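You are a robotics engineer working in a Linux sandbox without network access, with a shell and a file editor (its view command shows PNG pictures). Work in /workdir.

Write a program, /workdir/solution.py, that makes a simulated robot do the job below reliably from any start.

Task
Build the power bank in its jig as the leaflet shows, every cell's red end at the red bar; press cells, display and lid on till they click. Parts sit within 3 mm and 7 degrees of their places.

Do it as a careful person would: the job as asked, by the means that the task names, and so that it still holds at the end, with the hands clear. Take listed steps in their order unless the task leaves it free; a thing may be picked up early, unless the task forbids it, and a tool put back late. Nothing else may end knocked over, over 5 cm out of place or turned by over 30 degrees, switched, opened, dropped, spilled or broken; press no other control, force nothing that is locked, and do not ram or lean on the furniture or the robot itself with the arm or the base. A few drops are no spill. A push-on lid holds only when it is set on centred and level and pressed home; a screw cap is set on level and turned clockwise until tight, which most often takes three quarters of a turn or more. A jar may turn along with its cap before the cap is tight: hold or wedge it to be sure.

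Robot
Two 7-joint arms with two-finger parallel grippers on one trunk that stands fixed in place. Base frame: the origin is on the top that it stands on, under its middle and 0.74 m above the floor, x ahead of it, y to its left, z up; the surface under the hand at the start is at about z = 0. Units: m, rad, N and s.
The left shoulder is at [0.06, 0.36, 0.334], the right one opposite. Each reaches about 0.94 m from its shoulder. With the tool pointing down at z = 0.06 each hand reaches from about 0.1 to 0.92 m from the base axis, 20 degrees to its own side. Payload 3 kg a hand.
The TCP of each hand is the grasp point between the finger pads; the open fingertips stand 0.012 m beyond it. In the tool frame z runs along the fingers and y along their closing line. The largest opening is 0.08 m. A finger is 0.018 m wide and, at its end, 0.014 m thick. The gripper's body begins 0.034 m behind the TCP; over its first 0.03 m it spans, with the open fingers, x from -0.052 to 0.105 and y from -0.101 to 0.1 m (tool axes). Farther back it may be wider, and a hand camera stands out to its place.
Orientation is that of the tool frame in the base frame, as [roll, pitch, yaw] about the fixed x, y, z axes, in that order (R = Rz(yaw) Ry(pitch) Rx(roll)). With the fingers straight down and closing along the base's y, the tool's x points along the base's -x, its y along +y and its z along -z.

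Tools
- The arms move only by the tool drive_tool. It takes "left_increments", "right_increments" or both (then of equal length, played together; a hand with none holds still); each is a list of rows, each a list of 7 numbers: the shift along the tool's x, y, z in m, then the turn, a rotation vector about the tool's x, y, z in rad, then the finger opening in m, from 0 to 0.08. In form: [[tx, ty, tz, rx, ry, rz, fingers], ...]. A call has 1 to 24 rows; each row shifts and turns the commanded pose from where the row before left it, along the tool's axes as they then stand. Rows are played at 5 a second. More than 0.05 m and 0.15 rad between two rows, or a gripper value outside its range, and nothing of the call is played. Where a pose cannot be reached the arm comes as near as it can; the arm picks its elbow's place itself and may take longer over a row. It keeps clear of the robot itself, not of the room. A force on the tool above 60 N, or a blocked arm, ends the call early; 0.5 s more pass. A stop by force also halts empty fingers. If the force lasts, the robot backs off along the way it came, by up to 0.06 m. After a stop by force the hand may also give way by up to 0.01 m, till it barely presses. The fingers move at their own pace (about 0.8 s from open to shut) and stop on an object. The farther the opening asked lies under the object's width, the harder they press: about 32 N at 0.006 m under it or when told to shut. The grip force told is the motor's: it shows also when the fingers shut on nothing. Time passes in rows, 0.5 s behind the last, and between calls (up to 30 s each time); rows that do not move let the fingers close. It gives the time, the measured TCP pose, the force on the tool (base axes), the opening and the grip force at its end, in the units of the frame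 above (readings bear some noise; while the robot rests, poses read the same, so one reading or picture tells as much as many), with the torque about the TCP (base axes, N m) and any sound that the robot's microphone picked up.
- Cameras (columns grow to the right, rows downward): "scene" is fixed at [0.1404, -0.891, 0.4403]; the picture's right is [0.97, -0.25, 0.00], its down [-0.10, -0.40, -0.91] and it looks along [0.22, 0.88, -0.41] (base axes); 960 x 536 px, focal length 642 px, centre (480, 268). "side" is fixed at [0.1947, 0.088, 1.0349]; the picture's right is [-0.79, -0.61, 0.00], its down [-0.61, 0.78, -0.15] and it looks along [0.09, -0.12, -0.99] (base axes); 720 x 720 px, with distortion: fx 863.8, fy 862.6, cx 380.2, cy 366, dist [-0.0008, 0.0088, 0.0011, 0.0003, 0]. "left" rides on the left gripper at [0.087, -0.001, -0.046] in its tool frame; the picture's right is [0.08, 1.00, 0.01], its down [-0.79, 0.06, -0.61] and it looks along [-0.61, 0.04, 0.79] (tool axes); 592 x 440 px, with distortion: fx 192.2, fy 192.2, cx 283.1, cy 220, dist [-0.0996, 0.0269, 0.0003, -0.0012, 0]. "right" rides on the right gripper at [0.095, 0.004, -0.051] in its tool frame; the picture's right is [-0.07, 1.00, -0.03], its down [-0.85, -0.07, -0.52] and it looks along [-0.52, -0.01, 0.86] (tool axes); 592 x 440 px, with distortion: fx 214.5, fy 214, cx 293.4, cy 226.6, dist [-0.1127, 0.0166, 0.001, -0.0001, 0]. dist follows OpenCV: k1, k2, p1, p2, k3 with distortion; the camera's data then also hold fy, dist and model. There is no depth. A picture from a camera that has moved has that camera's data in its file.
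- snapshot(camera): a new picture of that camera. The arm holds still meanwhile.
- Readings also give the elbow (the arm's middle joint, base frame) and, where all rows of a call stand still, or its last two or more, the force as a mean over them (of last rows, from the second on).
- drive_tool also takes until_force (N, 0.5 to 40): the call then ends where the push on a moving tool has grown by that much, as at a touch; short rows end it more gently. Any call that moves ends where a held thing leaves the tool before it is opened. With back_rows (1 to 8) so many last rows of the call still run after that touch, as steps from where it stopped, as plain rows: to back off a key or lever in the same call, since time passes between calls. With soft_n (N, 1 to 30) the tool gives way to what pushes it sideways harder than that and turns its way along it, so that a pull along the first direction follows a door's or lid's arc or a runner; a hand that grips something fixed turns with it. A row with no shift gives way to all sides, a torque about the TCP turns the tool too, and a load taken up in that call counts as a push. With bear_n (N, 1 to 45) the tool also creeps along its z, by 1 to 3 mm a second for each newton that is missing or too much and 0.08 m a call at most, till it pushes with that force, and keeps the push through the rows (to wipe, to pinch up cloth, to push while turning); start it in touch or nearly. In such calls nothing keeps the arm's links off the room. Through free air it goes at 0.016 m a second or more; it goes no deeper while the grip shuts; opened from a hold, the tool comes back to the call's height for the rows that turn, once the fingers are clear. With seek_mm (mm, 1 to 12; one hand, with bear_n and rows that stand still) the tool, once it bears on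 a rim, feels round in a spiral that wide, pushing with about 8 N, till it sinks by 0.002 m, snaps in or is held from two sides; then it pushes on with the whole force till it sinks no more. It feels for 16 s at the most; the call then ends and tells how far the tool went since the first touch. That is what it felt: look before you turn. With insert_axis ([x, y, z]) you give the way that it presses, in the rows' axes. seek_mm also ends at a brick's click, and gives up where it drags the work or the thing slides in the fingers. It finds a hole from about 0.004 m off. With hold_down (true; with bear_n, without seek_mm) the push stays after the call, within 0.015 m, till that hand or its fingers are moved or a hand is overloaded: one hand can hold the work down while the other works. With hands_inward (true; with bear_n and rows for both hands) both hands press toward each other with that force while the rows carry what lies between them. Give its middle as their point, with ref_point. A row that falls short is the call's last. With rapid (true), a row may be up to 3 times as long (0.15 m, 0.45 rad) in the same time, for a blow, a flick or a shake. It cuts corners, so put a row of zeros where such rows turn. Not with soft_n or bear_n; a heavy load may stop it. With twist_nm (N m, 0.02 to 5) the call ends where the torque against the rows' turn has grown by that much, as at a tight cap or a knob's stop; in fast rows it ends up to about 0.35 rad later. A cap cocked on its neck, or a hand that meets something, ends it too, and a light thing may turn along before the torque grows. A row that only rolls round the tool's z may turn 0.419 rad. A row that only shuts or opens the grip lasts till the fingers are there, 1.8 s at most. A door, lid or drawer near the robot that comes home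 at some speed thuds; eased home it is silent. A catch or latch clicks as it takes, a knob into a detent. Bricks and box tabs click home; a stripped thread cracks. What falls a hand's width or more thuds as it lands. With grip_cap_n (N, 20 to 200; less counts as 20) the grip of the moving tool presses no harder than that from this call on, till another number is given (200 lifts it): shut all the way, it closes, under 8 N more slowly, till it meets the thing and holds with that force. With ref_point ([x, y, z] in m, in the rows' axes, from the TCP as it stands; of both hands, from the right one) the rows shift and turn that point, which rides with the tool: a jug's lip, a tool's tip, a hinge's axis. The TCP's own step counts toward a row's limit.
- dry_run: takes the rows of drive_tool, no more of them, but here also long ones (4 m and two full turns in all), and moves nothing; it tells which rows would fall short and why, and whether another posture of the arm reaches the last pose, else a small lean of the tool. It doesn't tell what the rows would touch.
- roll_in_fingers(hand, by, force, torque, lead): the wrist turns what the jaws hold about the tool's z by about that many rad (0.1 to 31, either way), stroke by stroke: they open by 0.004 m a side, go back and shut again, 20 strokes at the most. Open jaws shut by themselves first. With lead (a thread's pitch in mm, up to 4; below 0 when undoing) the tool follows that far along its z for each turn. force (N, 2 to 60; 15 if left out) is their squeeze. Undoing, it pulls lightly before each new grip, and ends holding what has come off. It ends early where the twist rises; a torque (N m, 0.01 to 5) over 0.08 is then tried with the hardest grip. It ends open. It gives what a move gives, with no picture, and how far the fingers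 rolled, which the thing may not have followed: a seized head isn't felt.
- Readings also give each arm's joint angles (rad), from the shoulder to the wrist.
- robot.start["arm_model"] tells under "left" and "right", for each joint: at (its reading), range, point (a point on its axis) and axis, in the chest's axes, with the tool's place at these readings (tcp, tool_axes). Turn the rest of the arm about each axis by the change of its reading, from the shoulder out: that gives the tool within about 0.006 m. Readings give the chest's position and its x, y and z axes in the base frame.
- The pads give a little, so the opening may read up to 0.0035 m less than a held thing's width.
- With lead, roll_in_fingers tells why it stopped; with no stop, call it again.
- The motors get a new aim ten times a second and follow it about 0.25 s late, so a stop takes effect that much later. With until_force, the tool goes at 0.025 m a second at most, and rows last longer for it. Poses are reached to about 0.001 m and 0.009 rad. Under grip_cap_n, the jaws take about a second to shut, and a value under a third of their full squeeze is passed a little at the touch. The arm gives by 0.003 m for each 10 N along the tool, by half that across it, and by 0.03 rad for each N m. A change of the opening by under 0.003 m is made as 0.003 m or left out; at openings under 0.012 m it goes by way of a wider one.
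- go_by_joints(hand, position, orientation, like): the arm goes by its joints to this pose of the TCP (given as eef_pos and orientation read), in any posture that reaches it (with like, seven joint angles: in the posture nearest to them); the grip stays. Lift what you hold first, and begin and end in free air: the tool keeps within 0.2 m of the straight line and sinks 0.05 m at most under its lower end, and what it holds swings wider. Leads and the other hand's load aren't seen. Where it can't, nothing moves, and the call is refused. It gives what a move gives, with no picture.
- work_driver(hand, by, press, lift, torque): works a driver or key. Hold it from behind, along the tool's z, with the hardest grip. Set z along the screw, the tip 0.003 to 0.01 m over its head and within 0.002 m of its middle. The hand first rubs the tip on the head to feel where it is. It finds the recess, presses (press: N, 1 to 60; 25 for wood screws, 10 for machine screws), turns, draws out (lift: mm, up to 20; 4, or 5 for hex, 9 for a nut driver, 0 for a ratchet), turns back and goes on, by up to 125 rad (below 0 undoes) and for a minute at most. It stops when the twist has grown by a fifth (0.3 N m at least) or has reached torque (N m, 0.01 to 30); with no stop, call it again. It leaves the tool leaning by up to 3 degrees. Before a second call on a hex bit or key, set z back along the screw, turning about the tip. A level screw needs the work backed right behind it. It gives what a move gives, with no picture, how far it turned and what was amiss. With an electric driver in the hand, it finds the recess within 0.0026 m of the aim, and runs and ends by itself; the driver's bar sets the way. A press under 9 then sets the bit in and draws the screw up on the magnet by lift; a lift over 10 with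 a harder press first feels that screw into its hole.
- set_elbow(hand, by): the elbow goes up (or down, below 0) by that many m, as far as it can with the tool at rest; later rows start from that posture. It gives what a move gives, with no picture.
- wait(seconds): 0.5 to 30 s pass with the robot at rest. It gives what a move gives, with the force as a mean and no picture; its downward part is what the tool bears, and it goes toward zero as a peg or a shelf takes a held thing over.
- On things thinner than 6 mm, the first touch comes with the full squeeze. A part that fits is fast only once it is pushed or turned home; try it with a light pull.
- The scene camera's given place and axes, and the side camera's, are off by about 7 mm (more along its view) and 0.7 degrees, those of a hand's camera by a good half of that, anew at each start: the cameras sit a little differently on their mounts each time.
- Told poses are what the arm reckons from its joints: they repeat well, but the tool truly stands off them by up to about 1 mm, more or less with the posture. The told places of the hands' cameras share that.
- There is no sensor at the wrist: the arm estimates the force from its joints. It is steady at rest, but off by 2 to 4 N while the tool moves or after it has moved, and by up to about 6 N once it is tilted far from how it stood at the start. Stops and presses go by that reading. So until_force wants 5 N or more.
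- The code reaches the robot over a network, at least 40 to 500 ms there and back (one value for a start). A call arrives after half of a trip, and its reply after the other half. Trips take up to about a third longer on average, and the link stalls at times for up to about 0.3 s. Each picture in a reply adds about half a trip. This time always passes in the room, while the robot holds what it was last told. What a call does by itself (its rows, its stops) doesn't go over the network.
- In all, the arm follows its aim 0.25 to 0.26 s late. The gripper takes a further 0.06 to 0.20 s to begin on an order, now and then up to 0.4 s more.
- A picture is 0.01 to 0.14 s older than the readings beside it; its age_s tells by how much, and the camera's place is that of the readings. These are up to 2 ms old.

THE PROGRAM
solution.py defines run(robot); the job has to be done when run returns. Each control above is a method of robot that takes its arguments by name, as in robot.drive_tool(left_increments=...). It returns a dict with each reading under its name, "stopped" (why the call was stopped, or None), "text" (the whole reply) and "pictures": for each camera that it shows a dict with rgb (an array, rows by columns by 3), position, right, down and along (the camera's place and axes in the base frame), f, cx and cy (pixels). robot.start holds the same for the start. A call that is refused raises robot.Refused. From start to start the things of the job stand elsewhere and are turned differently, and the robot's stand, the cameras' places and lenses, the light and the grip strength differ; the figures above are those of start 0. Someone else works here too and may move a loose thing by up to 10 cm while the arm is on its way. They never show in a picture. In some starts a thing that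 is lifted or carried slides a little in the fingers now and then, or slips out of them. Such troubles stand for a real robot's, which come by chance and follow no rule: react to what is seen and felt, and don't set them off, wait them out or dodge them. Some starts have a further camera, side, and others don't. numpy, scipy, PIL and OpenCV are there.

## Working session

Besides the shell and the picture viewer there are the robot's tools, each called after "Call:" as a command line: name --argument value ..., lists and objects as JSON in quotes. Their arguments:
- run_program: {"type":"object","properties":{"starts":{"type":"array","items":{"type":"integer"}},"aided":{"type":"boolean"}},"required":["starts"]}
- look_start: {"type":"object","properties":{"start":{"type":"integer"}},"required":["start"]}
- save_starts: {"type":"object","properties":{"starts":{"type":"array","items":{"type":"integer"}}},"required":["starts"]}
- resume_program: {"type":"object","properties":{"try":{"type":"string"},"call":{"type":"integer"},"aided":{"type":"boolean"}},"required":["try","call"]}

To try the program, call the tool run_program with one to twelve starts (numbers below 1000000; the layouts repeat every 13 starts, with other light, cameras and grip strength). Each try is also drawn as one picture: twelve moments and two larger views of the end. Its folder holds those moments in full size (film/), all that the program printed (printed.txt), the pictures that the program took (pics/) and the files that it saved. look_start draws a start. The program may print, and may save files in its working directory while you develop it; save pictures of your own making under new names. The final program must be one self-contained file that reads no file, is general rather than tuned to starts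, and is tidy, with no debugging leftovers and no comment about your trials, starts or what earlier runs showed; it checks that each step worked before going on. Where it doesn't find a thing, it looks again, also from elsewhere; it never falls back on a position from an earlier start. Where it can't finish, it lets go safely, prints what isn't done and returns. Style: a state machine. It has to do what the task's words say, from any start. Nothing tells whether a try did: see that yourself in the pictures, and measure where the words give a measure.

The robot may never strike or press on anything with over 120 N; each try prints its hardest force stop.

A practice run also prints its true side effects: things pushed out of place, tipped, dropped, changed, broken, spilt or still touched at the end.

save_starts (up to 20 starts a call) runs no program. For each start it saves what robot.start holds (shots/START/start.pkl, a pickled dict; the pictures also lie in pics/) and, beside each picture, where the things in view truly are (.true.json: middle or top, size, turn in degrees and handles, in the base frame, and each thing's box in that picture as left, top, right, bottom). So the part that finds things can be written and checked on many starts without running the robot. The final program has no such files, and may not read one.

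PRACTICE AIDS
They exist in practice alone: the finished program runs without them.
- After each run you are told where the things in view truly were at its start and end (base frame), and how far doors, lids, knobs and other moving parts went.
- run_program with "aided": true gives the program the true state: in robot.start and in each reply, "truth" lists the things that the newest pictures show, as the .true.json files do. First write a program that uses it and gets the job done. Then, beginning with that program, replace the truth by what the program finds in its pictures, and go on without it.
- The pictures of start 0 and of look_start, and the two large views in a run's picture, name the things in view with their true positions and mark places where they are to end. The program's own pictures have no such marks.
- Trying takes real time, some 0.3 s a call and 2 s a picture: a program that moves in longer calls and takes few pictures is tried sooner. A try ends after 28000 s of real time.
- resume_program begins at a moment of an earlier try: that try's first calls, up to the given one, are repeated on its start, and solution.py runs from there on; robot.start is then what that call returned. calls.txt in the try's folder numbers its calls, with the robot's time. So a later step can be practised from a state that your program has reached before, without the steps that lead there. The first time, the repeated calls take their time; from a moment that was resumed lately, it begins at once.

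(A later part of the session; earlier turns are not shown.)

```bash
cd /workdir && cat src/a_head.py src/e_arm.py
```

```text
"""Builds the power bank in its jig with two arms and their hand cameras.

Lengths are in mm and angles in rad, except where the robot is spoken to. A pose is a 4 x 4 matrix.
A part's own axes are those of the finished power bank: x from the cells toward the board,
y toward the red bar, z up.
"""
import functools
import itertools
from collections import namedtuple

import cv2
import numpy as np
from scipy.spatial.transform import Rotation

X, Y, Z = np.eye(3)
CORNERS = np.array(list(itertools.product((False, True), repeat=3)))


# ---------------------------------------------------------------------------------------- geometry

def pose(at=(0, 0, 0), turn=(0, 0, 0)):
    T = np.eye(4)
    T[:3, :3] = Rotation.from_rotvec(np.array(turn, float)).as_matrix()
    T[:3, 3] = at
    return T


def inverse(T):
    return np.linalg.inv(T)


def carry(T, points):
    return np.asarray(points) @ T[:3, :3].T + T[:3, 3]


def nudged(T, step):
    """T shifted by step[:3] and turned about its own origin by step[3:], both in base axes."""
    out = pose(turn=step[3:]) @ T
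    out[:3, 3] = T[:3, 3] + step[:3]
    return out


def difference(T, origin):
    """The step that nudges origin into T."""
    turn = Rotation.from_matrix(T[:3, :3] @ origin[:3, :3].T).as_rotvec()
    return np.r_[T[:3, 3] - origin[:3, 3], turn]


def raised(T, by):
    return pose(by * Z) @ T


def unit(v):
    return v / np.maximum(np.linalg.norm(v, axis=-1, keepdims=True), 1e-12)


def dot(a, b):
    return (a * b).sum(-1)


def wrapped(angle):
    return (angle + np.pi) % (2 * np.pi) - np.pi


def heading(v):
    return np.arctan2(v[1], v[0])


def angle_between(a, b):
    return np.arccos(np.clip(dot(unit(a), unit(b)), -1, 1))


def turn_between(a, b):
    return unit(np.cross(a, b)) * angle_between(a, b)


# ------------------------------------------------------------------------------------------ the arms

DOWN = pose(turn=np.pi * Y)     # fingers down, camera toward the robot
TIP = 12.0                      # from the TCP to the fingertips
WIDEST = 80.0
WRIST_MIDDLE, WRIST_RANGE = 0.785, 2.86
WRIST_BACK, WRIST_ASIDE = 207.0, 88.0
ROOMY = 218.0                   # from the shoulder to the wrist
PLAIN_POSTURE = np.array([0.3, -0.7, 0, 2.7, 0, 1.14, 0])
TOUCH = 6.0                     # N


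def tool_pose(at, yaw=0.0, pitch=0.0):
    return pose(at, yaw * Z) @ DOWN @ pose(turn=pitch * Y)


def backed(tool, by):
    return tool @ pose(-by * Z)


class Setback(Exception):
    """Something didn't go as planned; the step is taken up again from a fresh look."""


class Arm:
    def __init__(self, robot, name):
        start = robot.start
        chest = pose(1000 * np.array(start["chest position"]))
        chest[:3, :3] = np.array(start["chest axes"]).T
        self.robot, self.name, self.rig = robot, name, Rig(start["arm_model"][name], chest)
        self.clicked = False
        self.read(start)
        self.aim, self.opening = self.told, min(self.gap, WIDEST)
        self.shoulder = self.rig.chain(self.joints)[1][1]
        self.side = np.sign(self.shoulder[1])
        self.looks = 0
        self.view(start["pictures"][name])

    def read(self, reply):
        def reading(key):
            return np.array(reply[f"{self.name}_{key}"], float)

        self.told = pose(1000 * reading("eef_pos"), Rotation.from_euler("xyz", reading("orientation")).as_rotvec())
        self.joints, self.force, self.gap = reading("joint angles"), reading("wrist_force"), 1000 * reading("finger_gap")
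        self.text = reply.get("text", "")
        self.stopped = reply.get("stopped") or ("out of reach" if "out of reach" in self.text else None)
        self.clicked |= any(sound in str(reply.get("heard")) for sound in ("snap", "click"))

    @property
    def pose(self):
        return self.rig.true_pose(self.told, self.joints)

    def grips(self, width):
        return max(0.3, width - 4) < self.gap < width + 1

    @property
    def twisted(self):
        elbow_axis = self.rig.chain(self.joints)[0][3]
        return np.abs(self.joints[[0, 2, 4]]).max() > 1.6 or abs(elbow_axis[2]) > 0.45

    def tool_at(self, joints):
        return self.rig.chain(joints)[2] @ inverse(self.rig.chain(self.joints)[2]) @ self.told

    def back_to_plain(self, step):
        """Postures, at most a step apart, that lead from this one to the plain one."""
        return np.linspace(self.joints, PLAIN_POSTURE, int(np.abs(self.joints - PLAIN_POSTURE).max() / step) + 3)

    def take_postures(self, postures):
        """Goes through the postures. Tells whether the robot took them all."""
        for joints in postures:
            tool = self.tool_at(joints)
            try:
                self.read(self.robot.go_by_joints(hand=self.name, position=(tool[:3, 3] / 1000).tolist(), like=joints.tolist(),
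                                                  orientation=Rotation.from_matrix(tool[:3, :3]).as_euler("xyz").tolist()))
            except self.robot.Refused:
                return False
            self.aim = self.told
            if self.stopped:
                raise Setback(f"the {self.name} arm was stopped: {self.stopped}")
        return True

    def view(self, picture):
        """The camera's place is told more finely than the tool's, so the offset between the two is averaged."""
        view = View(picture, self.rig, self.joints, self.gap)
        self.looks += 1
        self.rig.camera = nudged(self.rig.camera, difference(inverse(self.told) @ view.told, self.rig.camera) / self.looks)
        return view

    def look(self):
        return self.view(self.robot.snapshot(camera=self.name)["pictures"][self.name])

    def eye_at(self, place, yaw, pitch, distance=0):
        """The tool pose from which the camera faces a place at this distance."""
        camera = tool_pose((0, 0, 0), yaw, pitch) @ self.rig.camera
        return tool_pose(place - carry(camera, distance * Z), yaw, pitch)

    def sees(self, tool, place):
        """Whether the camera has a place well inside its picture and above the fingers."""
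        right, down, along = carry(inverse(tool @ self.rig.camera), place)
        return abs(right) < along and -0.8 * along < down < 0.25 * along

    def easy_yaw(self, at):
        """The yaw at which the wrist is in the middle of its range."""
        return heading(at - self.shoulder) - self.side * WRIST_MIDDLE

    def coordinates(self, tool):
        """A tool pose as place, lean and the yaw to which the wrist has to be wound."""
        lean = turn_between(-Z, tool[:3, 2])
        easy = self.easy_yaw(tool[:3, 3])
        return np.r_[tool[:3, 3], lean, easy + wrapped(heading(-(pose(turn=-lean) @ tool)[:3, 0]) - easy)]

    def span(self, tool):
        """How far the wrist is from the shoulder with the elbow at the top."""
        x, y, z = (backed(tool, WRIST_BACK)[:3, 3] - self.shoulder) @ tool[:3, :3]
        return np.hypot(np.hypot(x, y) - WRIST_ASIDE, z)

    def cramp(self, tools):
        """How much too near the wrist comes to the shoulder at these poses, so that the elbow has to swing aside."""
        return max(0, *(ROOMY - self.span(tool) for tool in tools))

    def cramped(self, tool):
        """Whether that is so at a pose or on the way out of it."""
        return self.cramp([tool, backed(tool, max(0, 70 - tool[2, 3]))]) > 0

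    def strain(self, tool):
        """How awkward a pose is for the arm; over 1 it is out of the question."""
        wound = abs(self.coordinates(tool)[6] - self.easy_yaw(tool[:3, 3])) / (WRIST_RANGE - 0.25)
        return max(wound, abs(self.span(tool) - 445) / 260, (50 - self.side * tool[1, 3]) / 320) ** 3

    def between(self, start, stops, stride, turn=0.14):
        """Poses that lead from start through the stops, at most stride and turn apart."""
        poses = []
        for a, b in itertools.pairwise(map(self.coordinates, [start, *stops])):
            way = b - a
            count = max(np.linalg.norm(way[:3]) / stride, (np.linalg.norm(way[3:6]) + abs(way[6])) / turn)
            for at in np.linspace(a, b, int(np.ceil(count - 1e-6)) + 1)[1:]:
                poses.append(pose(at[:3], at[3:6]) @ tool_pose((0, 0, 0), at[6]))
        return poses

    def rows(self, poses):
        """The rows that lead through the poses, rounded as the robot rounds them, and where they end."""
        rows, aim = [], self.aim
        for target in poses:
            row = np.r_[difference(inverse(aim) @ target, np.eye(4)), self.opening]
            rows.append((row / (1000, 1000, 1000, 1, 1, 1, 1000)).round(4).tolist())
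            aim = aim @ pose(1000 * np.array(rows[-1][:3]), rows[-1][3:6])
        return {f"{self.name}_increments": rows}, aim

    def reaches(self, *stops):
        poses = self.between(self.aim, stops, 900, 2.0) or [self.aim]
        return not any("fall short" in key for key in self.robot.dry_run(**self.rows(poses[:24])[0]))

    def feel(self, *stops, stride=45, opening=None, rest=0, **options):
        """Drives through the stops and rests for so many rows. Returns why it was stopped, if it was."""
        if opening is not None:
            self.opening = float(np.clip(opening, 0, WIDEST))
        poses = self.between(self.aim, stops, stride)
        poses += [stops[-1] if stops else self.aim] * max(rest, not poses)
        for first in range(0, len(poses), 24):
            rows, self.aim = self.rows(poses[first:first + 24])
            self.read(self.robot.drive_tool(**rows, **options))
            if "on the row's line" in self.text:
                way = unit(poses[-1][:3, 3] - poses[0][:3, 3])
                self.aim = pose(way * dot(way, difference(self.pose, self.aim)[:3])) @ self.aim
            elif self.stopped:
                self.aim = self.pose
            if self.stopped:
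                break
        return self.stopped

    def drive(self, *stops, **options):
        if self.feel(*stops, **options):
            raise Setback(f"the {self.name} arm was stopped: {self.stopped}")

    def home_in(self, target, points, tolerance, tries=4):
        """Comes down on a pose till these points of the tool are within tolerance of their places, seen from above.

        The arm leaves out tiny steps, so each try starts with a hop.
        """
        for _ in range(tries):
            self.drive(nudged(target, np.array([0, 0, 5, 0, 0, 0.025])), raised(target, 2.5), target, rest=1)
            off = np.linalg.norm((carry(self.pose, points) - carry(target, points))[:, :2], axis=1).max()
            self.aim = nudged(self.aim, difference(self.pose, target) * (1 if off > 0.8 else 0.5))
            if off < tolerance:
                return
        if off > 2:
            raise Setback(f"the {self.name} arm doesn't get to its place")
```

```bash
cd /workdir && cat src/f_bench.py
```

```text
# ----------------------------------------------------------------------------------------- the bench

KIT = {"lid": 1, "shell": 1, "board": 1, "strap": 1, "cell": 6, "red bar": 1, "black bar": 1, "port plate": 1,
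       "display": 1, "reflector": 1, "button": 1}
AMPLE = 9.5     # clearance beyond which more doesn't matter
STRIKES = 4     # after so many doubts a thing that seems to lie at some place is no longer believed in


def skin(boxes, spacing):
    """Points on the faces of boxes."""
    points = []
    for low, high in boxes:
        lines = [np.linspace(a, b, int(np.ceil((b - a) / spacing)) + 1) for a, b in zip(low, high)]
        grid = np.stack(np.meshgrid(*lines), -1).reshape(-1, 3)
        points.append(grid[((grid == low) | (grid == high)).any(1)])
    return np.concatenate(points)


FINGER_SKIN = np.r_[skin(finger_boxes(2)[:2], 2.7), skin(finger_boxes(2)[2:], 5)]
HAND_BOXES = np.array([((-26, -103, -65), (26, 103, -33)), ((-34, -105, -140), (34, 105, -65)),
                       ((-52, -28, -80), (0, 28, -34)), ((0, -12, -95), (80, 12, -50)), ((66, -23, -75), (114, 23, -31)),
                       ((-48, -48, -170), (48, 48, -105)), ((-65, -65, -300), (65, 65, -170))])
HAND_SKIN = skin(HAND_BOXES, 14)


def hand_points(gap):
    return np.r_[FINGER_SKIN + np.outer(np.sign(FINGER_SKIN[:, 1]), Y) * (gap / 2 - 1), HAND_SKIN]


def hand_at(tool, gap, margin=5):
    """A hand as a thing for the other one to keep off."""
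    s = Shape(0)
    for low, high in np.r_[finger_boxes(gap), HAND_BOXES + margin * np.array([[-1], [1]])]:
        s.solid(low, high)
    return Thing("hand", tool, 1, s.done())


class Bench:
    """What is known of the bench: fixtures to keep off, the jig, loose parts and those that are built in."""

    def __init__(self, arms):
        self.level, self.scale, self.jig = -4.0, 1.0, None
        self.fixtures = [Thing("trunk", np.eye(4), 1)] + [Thing("foot", pose(arm.shoulder * (1, 1, 0)), 1) for arm in arms]
        self.loose, self.built = [], []
        self.plan = None    # the last plan of the whole bench
        self.doubted = []   # things that a close look or the fingers didn't bear out, once for each doubt
        self.earlier = []   # pictures of the jig after the last step: what they show there is no lost part

    @property
    def parts(self):
        return ([self.jig] if self.jig else []) + self.built + self.loose

    def clearance(self, points, without=None, hands=()):
        columns = np.ascontiguousarray(points.T)
        low, high = columns.min(1), columns.max(1)
        least = min(AMPLE, low[2] - self.level)
        for thing in (*self.fixtures, *(without.besides(self.parts) if without else self.parts), *hands):
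            corners, margin = thing.corners(), max(least, 0)
            start, end = corners.min(0) - margin, corners.max(0) + margin
            if (end > low).all() and (start < high).all():
                near = ((columns > start[:, None]) & (columns < end[:, None])).all(0)
                least = thing.distances(points[near]).min(initial=least) if near.any() else least
        return least

    def find_fixtures(self, plan):
        """The leaflet stands at the back, and the bench ends square to it."""
        pattern, yaws = PATTERNS["leaflet"]
        for at, yaw, _ in plan.matches(pattern, 1, yaws, 0.45):
            if at[0] > 330 and abs(at[1]) < 330:
                leaflet = Thing("leaflet", pose((*at[:2], self.level + 2), yaw * Z) @ pose(turn=LEAFLET[2] * X), 1)
                fit(leaflet, plan.views, stiffness((10, 10, 3), (1e-4, 1e-4, 0.03)), reaches=(10, 6, 3))
                row = leaflet.pose @ pose(turn=-LEAFLET[2] * X)
                along = carry(inverse(row), plan.bare_spots(1))[:, 0]
                counts, ends = np.histogram(along, np.arange(300, 900, 5))
                end = ends[1 + np.argmax(np.cumsum(counts - 0.15 * counts.max()))]
                self.fixtures[3:] = [leaflet, Thing("neighbours", row @ pose(end * X), 1)]
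                return
        raise Setback("the leaflet isn't in sight")

    def blank_known(self, plan, things):
        leaflet, neighbours = self.fixtures[3:]
        plan.erase(leaflet.place([(side * x, y, 0) for side in (1, -1) for x, y in ((216, -12), (260, 700))]))
        plan.erase(neighbours.place([(x, y, 0) for x in (-8, 900) for y in (-900, 900)]))
        plan.erase(neighbours.place([(x, y, 0) for x in (-WORK_PLACE, -2000) for y in (-900, 900)]), (WHITE, BLACK, BLUE))
        for post in self.fixtures[:3]:
            plan.erase(post.place(np.c_[circle(80), np.zeros(12)]))
        for side in itertools.product((1, -1), repeat=2) if self.jig else ():
            corner = [(x * side[0], y * side[1], 0) for x, y in ((96, 44), (96, 55), (114, 55), (114, 36), (100, 36))]
            plan.erase(self.jig.place(corner), (WHITE,))
        for thing in things:
            plan.erase(thing.corners(1))

    def find_jig(self, plan):
        self.blank_known(plan, ())
        for jig, share in sightings("jig", plan, (0.93, 0.97, 1.01, 1.05, 1.09), self.level, tries=3)[:1]:
            if share > 0.4:
                self.jig = jig
                self.measure()

    def measure(self):
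        self.scale = self.jig.scale
        self.level = self.jig.pose[2, 3] - self.scale * JIG_PLATE[2]

    def rested(self, thing):
        """The thing's pose, no lower than the bench top."""
        return raised(thing.pose, max(0, self.level - thing.place(skin(thing.shape.solids, 1e3))[:, 2].min()))

    def missing(self, kind):
        return KIT[kind] - sum(thing.kind == kind for thing in self.parts)

    def credit(self, thing, views):
        """How well the pictures bear out a newly found thing; 0 if it can't be there or too little of it shows."""
        leaflet, neighbours = self.fixtures[3:5]
        strikes = sum(old.kind == thing.kind and np.linalg.norm(old.middle - thing.middle) < 12
                      and old.upright == thing.upright for old in self.doubted)
        own = thing.kind == "cell" or neighbours.local(thing.middle)[0] > -WORK_PLACE
        printed = leaflet.distances(thing.middle[None])[0] < 6
        solids = thing.shape.solids
        points, core = thing.place(skin(solids, 4)), thing.place(skin((solids + solids.mean(1, keepdims=True)) / 2, 4))
        gaps, depths = (np.min([other.distances(at) for other in self.parts + self.fixtures[:3]], axis=0) for at in (points, core))
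        foot = points[:, 2].min() - self.level
        rests = -4 < foot and (foot < 17 or gaps.min() < 4) and max(np.mean(gaps < -0.5), np.mean(depths < -0.5)) < 0.15
        near = nearest_views(views, thing.middle)
        share, count = agreement(thing, near, self.parts)
        shows = count > 0.4 * agreement(thing, near)[1] and likeness(thing, near, self.parts) > -0.3
        new = self.jig.distances(points).min() > 25 or agreement(thing, self.earlier, self.parts)[0] < 0.55 * share
        return share * (strikes < STRIKES and own and not printed and rests and shows and new)

    def find_parts(self, plan):
        """Adds those of the missing parts that the plan's pictures show upright and clear of the others."""
        for kind in filter(self.missing, KIT):
            self.blank_known(plan, self.built + self.loose)
            level = self.level + (7 if kind in ("board", "strap") else 4)
            for thing, share in sightings(kind, plan, (self.scale,), level, self.parts, self.missing(kind) + 8):
                if self.missing(kind) and share > 0.25:
                    near = nearest_views(plan.views, thing.middle)
                    slide_lengthwise(thing, near, self.parts)
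                    thing.pose = levelled(best_fit([thing], near, self.parts)[0])
                    self.loose += [thing] * int(self.credit(thing, plan.views) > SURE)

    def find_stray(self, last, views, within):
        """A lost part as the pictures show it, on any face and on top of other things too; None if they don't."""
        plans, rated = [Plan(views, self.level + height) for height in (5, 15, 25, 35)], []
        for plan in plans:
            self.blank_known(plan, [thing for thing in self.parts if thing.kind == last.kind])
        for found in strays(last, plans, within, self.parts):
            settle(found, near := nearest_views(views, found.middle), self.parts)
            thing = Thing(found.kind, found.pose, found.scale, None if found.upright else FALLEN_SHAPES.get(found.kind))
            if self.credit(thing, views) > SURE:
                squarely = not thing.leans or abs(thing.pose[2, 2]) < 0.01
                rated.append((evidence(found, near, self.parts) * (1 + 0.1 * squarely), thing))
        return max(rated, key=lambda entry: entry[0], default=(0, None))[1]

    def forget_moved(self, views):
        """Strikes off the loose things that the pictures should show and don't."""
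        for thing in list(self.loose):
            near = [view for view in nearest_views(views, thing.middle, 3) if unit(view.eye - thing.middle)[2] > 0.8]
            share, count = agreement(thing, near, self.parts)
            if share < 0.25 and count > 0.7 * agreement(thing, near)[1]:
                self.loose.remove(thing)

    def in_the_way(self, part):
        """The loose things that lie where a part is to come down."""
        points = part.place(skin([(part.shape.low - 3, part.shape.high + (3, 3, 15))], 3))
        points = np.r_[points, part.place(np.c_[(spots := area(*part.shape.high[:2])), np.full(len(spots), 4)])]
        return [thing for thing in self.loose if thing.distances(points).min() < 0]

    def free_places(self, part, suits=bool):
        """Poses, well apart, in which a part can be laid on the bare top and then suits, the handiest first."""
        bare = self.plan.maps[TOP] > 0.5
        laid = part if part.fallen else part.at(pose(turn=heading(part.pose[:3, 0]) * Z))
        laid = part.at(pose(-np.r_[laid.middle[:2], laid.corners()[:, 2].min()]) @ laid.pose)
        half = np.maximum(part.shape.size / 2 + 8, 28)
        footprint = laid.place(part.shape.middle + skin([(-half, half)], 9)) * (1, 1, 0)
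        spots, given = self.plan.bare_spots(10), [part.middle]
        cramped = sum(np.maximum(310 - np.linalg.norm(spots - foot.pose[:3, 3], axis=1), 0) for foot in self.fixtures[1:3])
        remote = np.linalg.norm((spots - (330, np.clip(part.middle[1], -250, 250), 0)) * (2, 1, 0), axis=1)
        for spot in spots[np.argsort(remote + 5 * cramped)]:
            for turn in (0, 0.7, -0.7, 1.4, -1.4) if np.linalg.norm(given - spot, axis=1).min() > 60 else ():
                shift = pose((*spot[:2], self.level), turn * Z)
                at, under = shift @ laid.pose, carry(shift, footprint)
                if bare[self.plan.index(under[:, :2])].all() and self.clearance(under + 9 * Z, part) > 8 and suits(part.at(at)):
                    given.append(spot)
                    yield at
                    break


# --------------------------------------------------------------------------------- grips and seats

# Where the fingertips end, the line they close along, the part's width there, the room left on each side,
# how much the grip is frowned on, how far the hand may be rolled, and the side of the part that it comes from.
Grip = namedtuple("Grip", "at across width room cost roll side", defaults=[0, 1, Z])
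POOR = 5    # the cost of a grip that is a last resort
BAR_GRIPS = [Grip((x, 0, BAR[2] - 4.8), Y, 2 * BAR[1], 6, abs(x) / 40) for x in (0, 20, -20, 36, -36, 54, -54)]
GRIPS = {
    "shell": [Grip((bay_x(bay), y, 6.5), X, PITCH + 2 * RIB[0], 1.8, abs(y) / 9 + abs(bay - 3))
              for bay, y in ((3, 0), (3, 9), (3, -9), *itertools.product((3, 4, 1), (18, -18)))]
             + [Grip((LEDGE[0] - 3.5, 0, 5.2), X, 9, 1.8, POOR + 2)],
    "red bar": BAR_GRIPS,
    "black bar": BAR_GRIPS,
    "board": [Grip((13, np.mean(SOCKET[2:4]), 5.0), Y, SOCKET[3] - SOCKET[2] + 2 * SOCKET[4], 3)],
    "port plate": [Grip((0, 0, PLATE[2] - 4.8), X, 2 * PLATE[0], 6, roll=0.12),
                   Grip((0, 0, PLATE[2] - 6), Y, 2 * PLATE[1], 4, 3, roll=0)],
    "cell": [Grip((0, 0, z), Y, 2 * CELL[1], 4, z / 6) for z in (1.5, 4)]
            + [Grip((0, y, -3), X, 2 * CELL[0], 3, 1.2 + abs(y) / 40) for y in (0, 14, -14, 26, -26)],
    "strap": [Grip((x, 0, z), Y, 2 * STRAP[1], 3, abs(x) / 40 + z + 0.8) for x in (0, 20, -20) for z in (-0.8, 0.9)],
    "button": [Grip((0, 0, BUTTON[1] - depth), Y, 2 * BUTTON[0], room, 5.8 - depth) for depth, room in ((5.8, 3), (4.2, 3), (2.6, 2))],
    "reflector": [Grip((0, 0, REFLECTOR[1] - depth), Y, 2 * REFLECTOR[0], room, 8 - 2 * depth) for depth, room in ((4, 3), (2.3, 2))],
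    "display": [Grip((0, 0, DISPLAY[2] - 3), Y, 2 * DISPLAY[1], 3), Grip((0, 0, DISPLAY[2] - 4), X, 2 * DISPLAY[0], 3, 0.5),
                Grip((0, 0, DISPLAY[2] - 2), Y, 2 * DISPLAY[1], 2, 4)],
    "lid": [Grip((0, 0, HANDLE[3] - depth), Y, 2 * HANDLE[2], room, 4 - depth) for depth, room in ((4, 6), (0, 4))],
}
# Grips on parts that have fallen over. They leave the top free for the other hand.
RESCUE_BAR = [Grip((x, 0.35 * way, BAR[2] / 2), Z, BAR[2], 3, abs(abs(x) - 45) / 10, 0, way * Y)
              for way in (1, -1) for x in (45, -45, 58, -58, 30, -30)]
RESCUE_GRIPS = {
    "red bar": RESCUE_BAR,
    "black bar": RESCUE_BAR,
    "port plate": [Grip((0.35 * way, 0, z), Y, 2 * PLATE[1], 3, (4 - z) / 7, 0, way * X) for way in (1, -1) for z in (4, -2)],
    "button": [Grip((-2.5, 0, -2.5), Y, 2 * BUTTON[0], 3, side=X), Grip((0, 0, 5), Y, 2 * BUTTON[0], 3, side=-Z)],
    "reflector": [Grip((-3, 0, -4.5), Y, 2 * REFLECTOR[0], 3, side=X), Grip((0, 0, 4), Y, 2 * REFLECTOR[0], 3, side=-Z)],
    "display": [Grip((way * (DISPLAY[0] - 6), 0, -4.5), Y, 2 * DISPLAY[1], 3, side=way * X) for way in (1, -1)]
               + [Grip((0, way * (DISPLAY[1] - 7), -4.5), X, 2 * DISPLAY[0], 3, side=way * Y) for way in (1, -1)]
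               + [Grip((0, 0, 4), Y, 2 * DISPLAY[1], 3, side=-Z), Grip((0, 0, 4), X, 2 * DISPLAY[0], 3, side=-Z)],
}
# Turns about the tool's x and y, and how far off the middle the part lies till the fingers close and sweep it there.
LEANS = [(0, 0, 0), (0, 0.2, 0), (0, 0.35, 0), (0, 0.5, 0), (0.12, 0, 0), (0, 0.62, 0), (0, 0.75, 0), (0.2, 0, 0),
         (0.28, 0, 0), (0.35, 0, 0), (0.42, 0, 0)]
SKEW_LEANS = LEANS + [(roll, way * pitch, 0) for roll, pitch in ((0.2, 0.35), (0.2, 0.75), (0.42, 0.2)) for way in (1, -1)]
ROUGH_LEANS = SKEW_LEANS + [(0, pitch, sweep) for pitch in (0, 0.5, 0.75, 0.85, 0.92) for sweep in (14, -14, 28, -28)]
SQUARE_LEANS = [lean for lean in LEANS if lean[0] == 0]

# Turns that leave a part as it was.
SPINS = [pose(turn=turn * Z) for turn in turns(360, 10)]
SAME = {"cell": [pose(turn=turn * Y) for turn in (0, 0.3, -0.3, 0.6, -0.6, 0.9, -0.9)], "button": SPINS,
        "reflector": SPINS, "strap": SPINS[::18], "display": SPINS[::18]}

# A part, the part it sits in and where, how far above its seat it can first touch, and how far above it may end.
Step = namedtuple("Step", "kind base at entry slack")
STEPS = [Step("shell", "jig", (0, 0, 0), 7, 2.5),
         Step("red bar", "shell", (BAYS_X, 34.1, SHELL[4]), 11, 5.5),
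         Step("black bar", "shell", (BAYS_X, -34.1, SHELL[4]), 11, 5.5),
         Step("board", "shell", (66.5, 0, LEDGE[4]), 6, 2.3),
         Step("port plate", "shell", (90.2, 0, SHELL[4]), 11, 5.5),
         *[Step("cell", "shell", (bay_x(bay), 0, SHELL[4] + CELL[0]), 17, 4.5) for bay in range(6)],
         Step("strap", "shell", (BAYS_X, 0, SHELL[4] + 2 * CELL[0]), 3, 1.5),
         Step("display", "board", (*DISPLAY_AT, BOARD[2]), 3, 1.5),
         Step("reflector", "board", (*LAMP_AT, BOARD[2]), 3, 1.7),
         Step("button", "board", (*SWITCH_AT, SWITCH[1]), 6, 2.2),
         Step("lid", "shell", (0, 0, SHELL[2]), 15, 2.8)]
# Where the parts that click home are pressed, and with what gap between the fingers.
PRESSES = {"cell": [((0, 0, CELL[0]), 22)], "display": [((0, 0, DISPLAY[2]), 0)],
           "lid": [((0, 0, HANDLE[4]), 0), ((-68, 0, LID[2]), 40), ((68, 0, LID[2]), 52)]}
CELL_REST = 6.0     # how far above its seat a cell lies till it is pressed
LET_GO = 2.0        # how far each finger opens to leave a part

# A way to move a part: the tool's poses at both ends, the part's pose in the tool's axes,
# and how far above its seat the fingers have to let go.
Move = namedtuple("Move", "cost arm grip pick place hold drop")


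def topples(part):
    """Whether a part may fall over when it is set down as it stands."""
    return part.kind in ("red bar", "black bar", "port plate") and not part.fallen


def tool_in(grip, scale, flip, roll, pitch, sweep):
    """The tool's pose in the axes of the gripped part. The more it leans, the nearer to their corner the pads grip."""
    pivot = pose(scale * np.array(grip.at) + 3 * grip.side)
    pivot[:3, :3] = np.c_[np.cross(grip.side, flip * grip.across), flip * grip.across, -grip.side]
    return pivot @ pose(turn=(roll, pitch, 0)) @ pose((6 * pitch, sweep, 3 - TIP))


def pinches(part):
    """Grips from straight above on a fallen part, however it lies. Those that end above its widest place are poor."""
    up, shape, grips = part.pose[2, :3], part.shape, []
    for along in np.eye(3)[np.abs(up) < 0.7]:
        across, section = unit(np.cross(up, along)), shape.size * (1 - along)
        width, height = np.abs(across) @ section, np.abs(up) @ section
        widest = height / 2 if part.kind in ROUND and along[2] else (np.abs(up) * section)[np.abs(across).argmax()]
        shifts = (0, 0.25, -0.25, 0.45, -0.45) if along @ shape.size > 18 else {0, 0.3 * np.sign(round(3 * up @ along))}
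        depths = {min(depth, height - 1.5) for depth in (2.5, widest + 1.5, height / 2 + 1.5, height) if depth >= 2.5 or depth == height}
        for shift, depth in itertools.product(shifts, depths):
            at = shape.middle + shift * along * shape.size + (height / 2 - depth) * up
            grips.append(Grip(at, across, width, 3, abs(shift) + 1 - depth / height + POOR * (depth < widest), 0.12, up))
    return [grip for grip in grips if part.scale * grip.width < WIDEST - 8]


def bite(part, grip):
    """How far the part reaches in between the fingers."""
    return part.scale * ((np.where(CORNERS, part.shape.high, part.shape.low) - grip.at) @ grip.side).max()


def opening_for(grip, scale):
    return min(scale * grip.width + 2 * grip.room, WIDEST)


def moves(bench, arms, part, seat, leans=LEANS, grips=None, hands=()):
    """Ways to take a part, to a seat if one is given, with the hand clear of everything else; roomy, upright ones first."""
    def at_pick(tool, grip):
        points = hand_points(opening_for(grip, part.scale))
        room = min(bench.clearance(carry(backed(tool, back), points), part, hands) for back in (0, 12))
        room = room if room < 0.8 or part.distances(carry(tool, points)).min() > 0.3 else 0
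        return (np.inf if room < 0.8 else 0.3 * max(0, 1 - room / 4)), 0

    def at_seat(tool, grip):
        points = carry(tool, hand_points(part.scale * grip.width + LET_GO))
        drop, most = (CELL_REST, 11) if part.kind == "cell" else (0, 2)
        while drop < most and (room := bench.clearance(points + drop * Z, part)) < 0.1:
            drop += max(0.1 - room, 0.2, drop / 12)
        return (np.inf if drop >= most else 0.1 * drop), drop

    def options(at, tool, grip, judge):
        found = {arm: [] for arm in arms}
        for same in SAME.get(part.kind, SPINS[:1]):
            placed = at @ same @ tool
            strains = {arm: arm.strain(placed) for arm in arms}
            cost, drop = judge(placed, grip) if min(strains.values()) < 1 else (np.inf, 0)
            for arm in arms:
                if strains[arm] < 1 and cost < np.inf:
                    found[arm].append((cost + strains[arm] + 2 * angle_between(placed[:3, 2], -Z), placed, drop))
        return {arm: sorted(entries, key=lambda entry: entry[0]) for arm, entries in found.items()}

    def good(move):
        return move.grip.cost < POOR and not move.arm.cramped(move.pick)

    grips, known, poor = grips or (pinches(part) if part.fallen else GRIPS[part.kind]), {}, []
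    for rank, (roll, pitch, sweep) in enumerate(leans):
        found = []
        usable = [grip._replace(room=grip.room + abs(sweep)) for grip in grips if roll <= grip.roll]
        for grip, flip, sign in itertools.product(usable, (1, -1), (1, -1) if roll or pitch else (1,)):
            picks = options(part.pose, tool_in(grip, part.scale, flip, sign * roll, sign * pitch, sweep), grip, at_pick)
            if any(picks.values()):
                square = tool_in(grip, part.scale, flip, 0, sign * pitch, 0)
                places = picks if seat is None else known.get(square.tobytes()) or options(seat, square, grip, at_seat)
                known[square.tobytes()] = places
                for arm in arms:
                    cost = rank + grip.cost + max(0, -arm.side * part.middle[1]) / 150
                    found += [Move(cost + first + second, arm, grip, pick, place, inverse(square), drop)
                              for first, pick, _ in picks[arm][:6] for second, place, drop in places[arm][:1]]
        found.sort(key=lambda move: move.cost)
        poor += [move for move in found if not good(move)][:10]
        yield from [move for move in found if good(move)][:10]
    yield from sorted(poor, key=lambda move: move.cost)


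def meeting_pose(bench, giver, grip):
    """Where a fallen part is held out: with the gripped side toward its own arm and the top toward the other."""
    outward, up = unit(grip.side - Z), X if grip.side[2] else unit(grip.side + Z)
    at = pose((380, 0, bench.level + (200 if grip.side[2] else 130)))
    at[:3, :3] = np.c_[giver.side * Y, Z, giver.side * X] @ np.array([outward, up, np.cross(outward, up)])
    return at


def takeovers(bench, taker, part, seat, offer, margin=5):
    """Ways to take a part on to its seat from the hand that holds it out."""
    giver = hand_at(offer.place, part.scale * offer.grip.width, margin)
    return moves(bench, [taker], part, seat, SQUARE_LEANS, GRIPS[part.kind], [giver])


def rescues(bench, arms, part, seat):
    """Ways to pick up a fallen part and to hold it out so that the other hand can take it, the best first."""
    found = []
    for arm, grip in itertools.product(arms, RESCUE_GRIPS[part.kind]):
        if part.pose[2, :3] @ grip.side > 0.3:
            found += itertools.islice(moves(bench, [arm], part, meeting_pose(bench, arm, grip), ROUGH_LEANS, [grip]), 6)
    rated = []
    for offer in sorted(found, key=lambda move: move.cost)[:14]:
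        onward = takeovers(bench, arms[offer.arm is arms[0]], part.at(offer.place @ offer.hold), seat, offer, 7.5)
        rated += [offer._replace(cost=offer.cost + move.cost) for move in itertools.islice(onward, 1)]
    yield from sorted(rated, key=lambda move: move.cost)


def drags(bench, arms, part):
    """Ways to set the shut fingertips down on a part and to draw it to where it can be gripped."""
    def clear(points, shift, start, least):
        return all(bench.clearance(points + share * shift, part) > least for share in np.linspace(start, 1, 12))

    def frees(shift):
        there, points = part.at(pose(0.8 * shift) @ part.pose), part.place(skin(part.shape.solids, 3))
        return clear(points + Z, shift, 0.1, -0.3) and any(moves(bench, arms, there, None, LEANS[:4]))

    up = part.pose[2, :3]
    above = part.shape.middle + (np.abs(up) @ part.shape.size / 2 + 5) * up
    touches = [Grip(above + off * np.cross(up, across), across, 0, 0, abs(off) / 6, side=up)
               for across in circle(1)[:1 if part.kind in ROUND and part.upright else 6] @ part.pose[:2, :3] for off in (0, 6, -6)]
    shifts = list(itertools.islice(filter(frees, (np.r_[way, 0] for far in (22, 36, 50, 75) for way in circle(far))), 6))
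    for move in moves(bench, arms, part, None, SKEW_LEANS, touches) if shifts else ():
        hand = carry(move.pick, hand_points(0))
        for shift in [shift for shift in shifts if clear(hand + (1 - part.distances(hand).min()) * Z, shift, 0, 0.8)][:1]:
            yield move._replace(place=pose(shift) @ move.pick)
```

```bash
cd /workdir && sed -n 1,340p src/g_job.py
```

```text
# ------------------------------------------------------------------------------------------- the job

# Places of the camera for the left hand (x, y, yaw, pitch); those of the right hand mirror them.
OVERVIEW = [(370, 370, 0, 0.45), (370, 210, 0, 0.45), (370, 50, 0, 0.45), (220, 20, -0.9, 0.45),
            (200, 130, -0.6, 0.55), (300, 250, 0, 0.58), (300, 380, 0, 0.58)]
ORBIT = [(0.5, 0), (0.5, 0.5), (-0.5, 0.5), (-0.5, 0), (-1.5, 0), (-1.5, 0.5), (-2.5, 0.3), (-2.5, 0)]
CLOSE_UP = [(0, -50), (0, 50), (1, 40), (1, -30), (2, -50), (2, 50)]    # quarter turns, place along the jig
OVERVIEW_HEIGHT = 260
HEIGHTS = (70, 140, 230, 330)   # at which a hand may cross the bench
NEAR = np.array([0.1, 0.1, 0.1, 3])     # poses whose columns differ by less count as one
# Where a part is tried in its seat, one place after another.
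PECKS = [(0, 0), (0, -0.7), (0, 0.7), (0.7, 0), (-0.7, 0), (0.7, -0.7), (-0.7, 0.7), (0.7, 0.7), (-0.7, -0.7),
         (0, -1.6), (0, 1.6), (1.6, 0), (-1.6, 0)]
HOVER = 7       # how far short of a part the fingertips stop for a last look
STAND_OFF = 100     # from where a hand comes straight at a part that the other one holds
FIRMEST = 46    # N
PATIENCE = 40   # fresh starts and setbacks that one step may take


def squared(hold, grip, scale):
    """A part's pose in tool axes once the pads have turned it square and pushed it to the middle."""
    across = hold[:3, :3] @ grip.across
    pivot = carry(hold, scale * np.array(grip.at) + 3 * grip.side)
    return pose(pivot * (1, 0, 1), turn_between(across, np.sign(across[1]) * Y)) @ pose(-pivot) @ hold


def nearest_same(kind, target, to):
    """Of the poses that leave a part as it is at the target, the one that is turned least from another."""
    if kind in ("cell", *ROUND):
        axis = 1 if kind == "cell" else 2
        return nudged(to, np.r_[target[:3, 3] - to[:3, 3], turn_between(to[:3, axis], target[:3, axis])])
    return min((target @ same for same in SAME.get(kind, SPINS[:1])), key=lambda T: np.linalg.norm(difference(T, to)[3:]))


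class Job:
    """The state machine: each state is a method that returns the next one."""

    def __init__(self, robot):
        self.robot = robot
        self.arms = [Arm(robot, name) for name in ("right", "left")]
        self.bench = Bench(self.arms)
        self.steps = list(STEPS)
        self.part = self.move = self.hold = self.aside = self.lost = None
        self.effort = self.pecks = self.presses = self.mishaps = 0
        self.felt_home = self.looked_under = False
        self.tried, self.missed = [], []

    def run(self):
        state = self.start
        while state:
            try:
                state = state()
            except (Setback, self.robot.Refused, ValueError, IndexError) as trouble:
                print(f"Setback: {trouble}")
                self.effort += 1
                last = state in (self.give_up, self.finish)
                state = None if last else self.recover if self.effort < PATIENCE else self.give_up

    # Getting about

    def arc(self, start, goal, height, outward):
        """Stops from one pose to another at some height: straight up and across, or out along the fingers and round."""
        legs = []
        for end in (start, goal):
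            away = -end[:3, 2] if outward and end[2, 2] < -0.3 else Z
            free = pose(away / away[2] * max(0, self.bench.level + HEIGHTS[0] - end[2, 3])) @ end
            ahead = np.clip(440 - backed(free, WRIST_BACK)[0, 3], 0, outward)
            legs.append([end, free, pose((ahead, 0, max(0, self.bench.level + height - free[2, 3]))) @ free])
        return legs[0][1:] + legs[1][::-1]

    def room_for(self, arm):
        """A function that tells how clear of everything the hand and what it holds are at a pose."""
        points = hand_points(arm.opening)
        held = self.part if self.hold is not None and arm is self.arm else None
        if held:
            points = np.r_[points, carry(self.hold, skin(held.scale * held.shape.solids, 8))]
        hands = [hand_at(other.aim, other.gap) for other in self.arms if other is not arm]
        return lambda tool: self.bench.clearance(carry(tool, points), held, hands)

    def clear_arcs(self, arm, start, goal):
        """The lowest arc of each kind that is clear of everything, the least cramped first."""
        def cramp(outward):
            stops = self.arc(start, goal, HEIGHTS[0], outward)
            return round(arm.cramp(stops[:1] + arm.between(stops[0], stops[1:-1], 60, 0.5)) / 5)

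        room = self.room_for(arm)
        for outward in sorted((0, 170, 70), key=cramp):
            for height in HEIGHTS:
                stops = self.arc(start, goal, height, outward)
                needed = np.clip(room(stops[0]), min(0, room(start)), 9) - 1
                if all(room(tool) > needed for tool in [stops[0], *arm.between(stops[0], stops[1:-1], 30, 0.25)]):
                    yield stops
                    break

    def way(self, arm, goal, move=None):
        """Stops that take the hand to a pose from which it can go on with a move; None if there are none."""
        for stops in self.clear_arcs(arm, arm.aim, goal):
            onwards = ([move.pick, *rest] for rest in self.clear_arcs(arm, move.pick, move.place)) if move else [()]
            if any(arm.reaches(*stops, *onward) for onward in onwards):
                return stops
        return None

    def go(self, goal, arm=None, **options):
        arm = arm or self.arm
        if not (stops := self.way(arm, goal)):
            self.unwind(arm)
        if not (stops := stops or self.way(arm, goal)):
            raise Setback(f"the {arm.name} hand has no clear way")
        arm.drive(*stops[:-1], *arm.between(stops[-2], [goal], 8)[-5:], stride=45 if self.hold is None else 30, **options)
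        if np.linalg.norm(difference(arm.pose, goal) * (1, 1, 1, 100, 100, 100)) > 2.5:
            arm.aim = arm.pose
            arm.drive(goal, **options)

    def park(self, arm):
        place = tool_pose((370, 460 * arm.side, 380), -arm.side * np.pi / 2)
        if np.linalg.norm(difference(arm.aim, place)) > 5:
            if arm.twisted:
                self.unwind(arm)
            self.go(place, arm)

    def unwind(self, arm):
        """Brings an arm back to its plain posture, by its joints, once the hand has risen clear."""
        room = self.room_for(arm)
        for _ in range(16):
            clear = all(room(arm.tool_at(joints)) > 8 for joints in arm.back_to_plain(0.05))
            if clear and arm.take_postures(arm.back_to_plain(0.2)[1:]):
                return
            arm.feel(pose(25 * unit((330, 200 * arm.side, 450) - arm.aim[:3, 3])) @ arm.aim, until_force=2 * TOUCH)

    def use(self, arm):
        self.park(self.arms[arm is self.arms[0]])
        self.arm = arm
        if arm.twisted:
            self.unwind(arm)

    def look_from(self, eye, yaw, pitch, target=None):
        """A picture from a place, or from as near to it as the hand gets with the target in sight."""
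        arm = self.arm
        inward = unit((300 * X - eye) * (1, 1, 0))
        ways = itertools.product((pitch, 0.6), (0, 50, 120), (0, 40, 80, 140, 220), (0, 0.8, -0.8, 1.6, -1.6))
        tools = [arm.eye_at(eye + higher * Z + aside * inward, yaw + turn, lean) for lean, higher, aside, turn in ways]
        for tool in sorted(tools, key=lambda tool: target is not None and not arm.sees(tool, target)):
            if arm.strain(tool) < 1 and not arm.cramped(tool) and self.bench.clearance(carry(tool, hand_points(WIDEST))) > 8:
                if stops := self.way(arm, tool):
                    arm.drive(*stops, rest=1)
                    return arm.look()
        raise Setback("no place to look from")

    def look_round(self, place, yaw):
        """Pictures of a place from both sides."""
        side = carry(pose(turn=yaw * Z), 70 * Y)
        eyes = [np.r_[place[:2], self.bench.level + 145] + way * side for way in (1, -1)]
        eyes.sort(key=lambda eye: np.linalg.norm(eye - self.arm.aim[:3, 3]))
        return [self.look_from(eye, yaw, 0.4, place) for eye in eyes]

    def look_over(self, place, radius, height, pitch):
        """Pictures of a place from four sides, by the nearer hand."""
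        self.use(max(self.arms, key=lambda arm: arm.side * place[1] + 100 * (arm is self.arm)))
        return [self.look_from(place + (*aside, height), self.arm.easy_yaw(place), pitch, place) for aside in circle(radius)[::3]]

    # What the states share

    @property
    def step(self):
        return self.steps[0]

    @property
    def base(self):
        return next(thing for thing in self.bench.parts if thing.kind == self.step.base)

    @property
    def seat(self):
        if self.aside is not None:
            return self.aside
        return self.base.pose @ pose(self.bench.scale * np.array(self.step.at))

    @property
    def seated_tool(self):
        """The tool's pose when the part that it holds is in its seat."""
        return nearest_same(self.part.kind, self.seat, self.move.place @ self.hold) @ inverse(self.hold)

    @property
    def yaw(self):
        return self.arm.coordinates(self.arm.aim)[6]

    def overview(self, arm):
        """Pictures of the arm's half of the bench, from other places at each new attempt."""
        self.use(arm)
        shift = np.r_[circle(30)[5 * self.effort % 12], -40] if self.bench.jig else 0
        return [self.look_from(np.array([x, y * arm.side, OVERVIEW_HEIGHT]) + shift, yaw * arm.side, pitch)
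                for x, y, yaw, pitch in OVERVIEW]

    def refit_assembly(self, views):
        """The shell has some play in the jig and takes the other parts along; the board has some of its own."""
        for thing in self.bench.built:
            if thing.kind in ("shell", "board"):
                before = thing.pose
                fit(thing, views, stiffness((0.3, 0.3, 0.01), (1e-4, 1e-4, 0.005)), others=self.bench.parts, reaches=(2, 1.5, 1.5))
                for other in self.bench.built[1:] if thing.kind == "shell" else ():
                    other.pose = thing.pose @ inverse(before) @ other.pose

    def sight(self, part, views, span):
        """Fits a resting part to fresh pictures. Tells whether they, and the newest above all, bear it out."""
        others, expected, rated = self.bench.parts, part.pose, []
        for reach, count in ((span, 5), (3.5 * span, 10)):
            part.pose = expected
            slide(part, views, lattice((reach, count), (reach, count), (span / 2, 1), (0, 0), (0, 0), (span / 80, 1)), others)
            if span > 1:
                fit(part, views, stiffness((3, 3, 3), (0.1, 0.1, 0.1)), others=others, reaches=(3, 2))
                slide_lengthwise(part, views, others)
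            fit(part, views, stiffness((3, 3, 3), (0.1, 0.1, 0.1)), others=others, reaches=(3, 2, 1.5))
            settle(part, views, others)
            rated.append((min(agreement(part, views, others)[0], 2 * agreement(part, views[-1:], others)[0]), part.pose))
            if rated[0][0] > 0.65:
                break
        share, part.pose = rated[-1] if rated[-1][0] > rated[0][0] + 0.1 else rated[0]
        part.pose = self.bench.rested(part)
        return share > 0.4

    def mind_ends(self, views):
        part = self.part
        if part.kind in ROUND and ends_mistaken(part, views):
            part.pose = part.turned(np.pi * X).pose
            part.shape = (SHAPES if part.upright else FALLEN_SHAPES)[part.kind]
            raise Setback(f"the {part.kind} is the other way up")
        if part.kind in TWO_WAYS and not part.fallen and sides_mistaken(part, views, self.bench.parts):
            part.pose = part.turned(np.pi * Z).pose
            raise Setback(f"the {part.kind} is the other way round")

    def trace(self, lost, views, within):
        """Adds a lost part to the loose ones, if the pictures show it and a close look bears that out."""
        bench = self.bench
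        for _ in range(3):
            found = bench.missing(lost.kind) and bench.find_stray(lost, views, within)
            if not found:
                return
            if sure := bench.find_stray(found, self.look_over(found.middle, 55, 105, 0.1), 25):
                return bench.loose.append(sure)
            bench.doubted += [found] * STRIKES

    def off_seat(self, part):
        """How far a part's corners are from their places, sideways and upward."""
        off = part.corners() - part.at(nearest_same(part.kind, self.seat, part.pose)).corners()
        return np.linalg.norm(off[:, :2], axis=1).max(), off[:, 2].max()

    def in_seat(self, part):
        sideways, upward = self.off_seat(part)
        return sideways < 2.5 and upward < (9 if part.kind == "cell" else 3.5 if part.kind in PRESSES else 2.2)

    def moves(self, part):
        if part.fallen and self.aside is None:
            return rescues(self.bench, self.arms, part, self.seat)
        return moves(self.bench, self.arms, part, self.seat, LEANS if self.aside is None else ROUGH_LEANS)

    def went_wrong(self, move):
        """Whether a move has been tried, or the fingers have missed twice from much the same places."""
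        misses = sum(abs(move.pick[:3, 1] @ old[:3, 1]) > 0.95 and np.linalg.norm((move.pick - old) @ (0, 0, TIP, 1)) < 6
                     for old in self.missed)
        return misses > 1 or any(move.arm is old.arm and np.allclose(move.pick / NEAR, old.pick / NEAR, atol=1) for old in self.tried)

    def choose_move(self, choices):
        """Picks the best of these ways to move the part that hasn't just gone wrong. Tells whether there is one."""
        for move in choices:
            if not self.went_wrong(move):
                self.use(move.arm)
                if self.way(move.arm, backed(move.pick, bite(self.part, move.grip) + HOVER), move):
                    self.move = move
                    self.tried.append(move)
                    return True
        return False

    def measure_hold(self):
        """Looks at the part in the fingers. A small one counts as slid only once it has touched too soon."""
        if not self.holding():
            raise Setback(f"the {self.part.kind} isn't in the fingers")
        view = self.arm.look()
        steady, slid = (self.part.at(view.tool @ self.hold) for _ in range(2))
        axes, lever = view.tool[:3, :3], slid.pose[:3, 3] - carry(view.tool, (TIP - 3) * Z)
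        fit(steady, [view], stiffness((0.4, 0.3, 0.01), (1e-4, 1e-4, 0.01), axes), reaches=(1.5, 1.5))
        slide(slid, [view], np.array([np.r_[np.cross(turn * axes[:, 1], lever) - (down + 2) * Z, turn * axes[:, 1]]
                                      for down, turn in lattice((6, 12), (min(0.2, 10 / slid.radius), 8))]))
        fit(slid, [view], stiffness((0.4, 0.3, 1), (1e-4, 0.03, 0.01), axes), reaches=(2, 1.5, 1.5))
        least = 0.25 if slid.radius > 90 else 0.45 if self.pecks else 1
        plain = agreement(slid, [view])[0] > max(agreement(steady, [view])[0] + 0.2, least)
        self.part.pose = (slid if plain else steady).pose
        self.hold = inverse(view.tool) @ self.part.pose

    def holding(self):
        return self.hold is not None and self.arm.grips(self.width)

    @property
    def width(self):
        return self.part.scale * self.move.grip.width

    def let_go(self, by=LET_GO):
        arm = self.arm
        self.part.pose, self.hold = arm.pose @ self.hold, None
        arm.drive(opening=max(self.width, arm.gap) + 2 * by, rest=2)
        arm.drive(raised(arm.aim, 6), raised(arm.aim, 22), stride=6)

    @property
    def clicked(self):
        return any(arm.clicked for arm in self.arms)

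    def bear_down(self):
        """Pushes ever harder, without drifting sideways, till a step after the click or up to the firmest push."""
        arm, start = self.arm, self.arm.pose
        give = Z + unit((start[:3, 3] - arm.shoulder) * (1, 1, 0)) / 4     # the way in which the arm yields
        for _ in range(20):
            clicked, step = self.clicked, np.clip((FIRMEST - arm.force[2]) / 6, 1.2, 2.5)
            stopped = arm.feel(pose(difference(start, arm.pose)[:3] * (0.5, 0.5, 0) - step * give) @ arm.aim, stride=1.3)
            skids = np.linalg.norm(difference(start, arm.pose)[:2]) > 3
            if stopped or skids or arm.force[2] > (10 if clicked else FIRMEST):
                return

    def take_over(self, move, hand):
        """Closes the fingers on the part that another hand holds out. Returns the part's pose in their axes."""
        arm, part = move.arm, Thing(self.part.kind, self.part.pose, self.part.scale)
        planned, views = part.pose, []
        self.go(backed(move.pick, STAND_OFF), arm, opening=opening_for(move.grip, part.scale), rest=2)
        for back in (45, 12, 8):
            views.append(arm.look())
            fit(part, views, stiffness((1.2, 1.2, 1.2), (0.015, 0.015, 0.015)), planned, [hand], (3, 2, 1.5))
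            pick = nudged(move.pick, difference(part.pose @ inverse(planned) @ move.pick, move.pick) * (1, 1, 1, 0, 0, 0))
            arm.drive(backed(pick, back), stride=12, rest=2)
            arm.aim = arm.pose
        arm.feel(pick, stride=2, until_force=TOUCH + 2)
        arm.drive(opening=0, rest=2)
        if not arm.grips(part.scale * move.grip.width):
            raise Setback(f"the other hand didn't close on the {part.kind}")
        return squared(nearest_same(part.kind, inverse(arm.look().tool) @ part.pose, move.hold), move.grip, part.scale)

    def choose_aside(self):
        """Picks a free place for the part in hand, to lie as it did. Tells whether there is one."""
        move, self.move = self.move, self.move._replace(place=self.move.pick) if self.part.fallen else self.move
        for self.aside in itertools.islice(self.bench.free_places(self.part.at(self.move.place @ self.hold)), 8):
            room = self.bench.clearance(carry(self.seated_tool, hand_points(self.width + 2 * LET_GO)), self.part)
```

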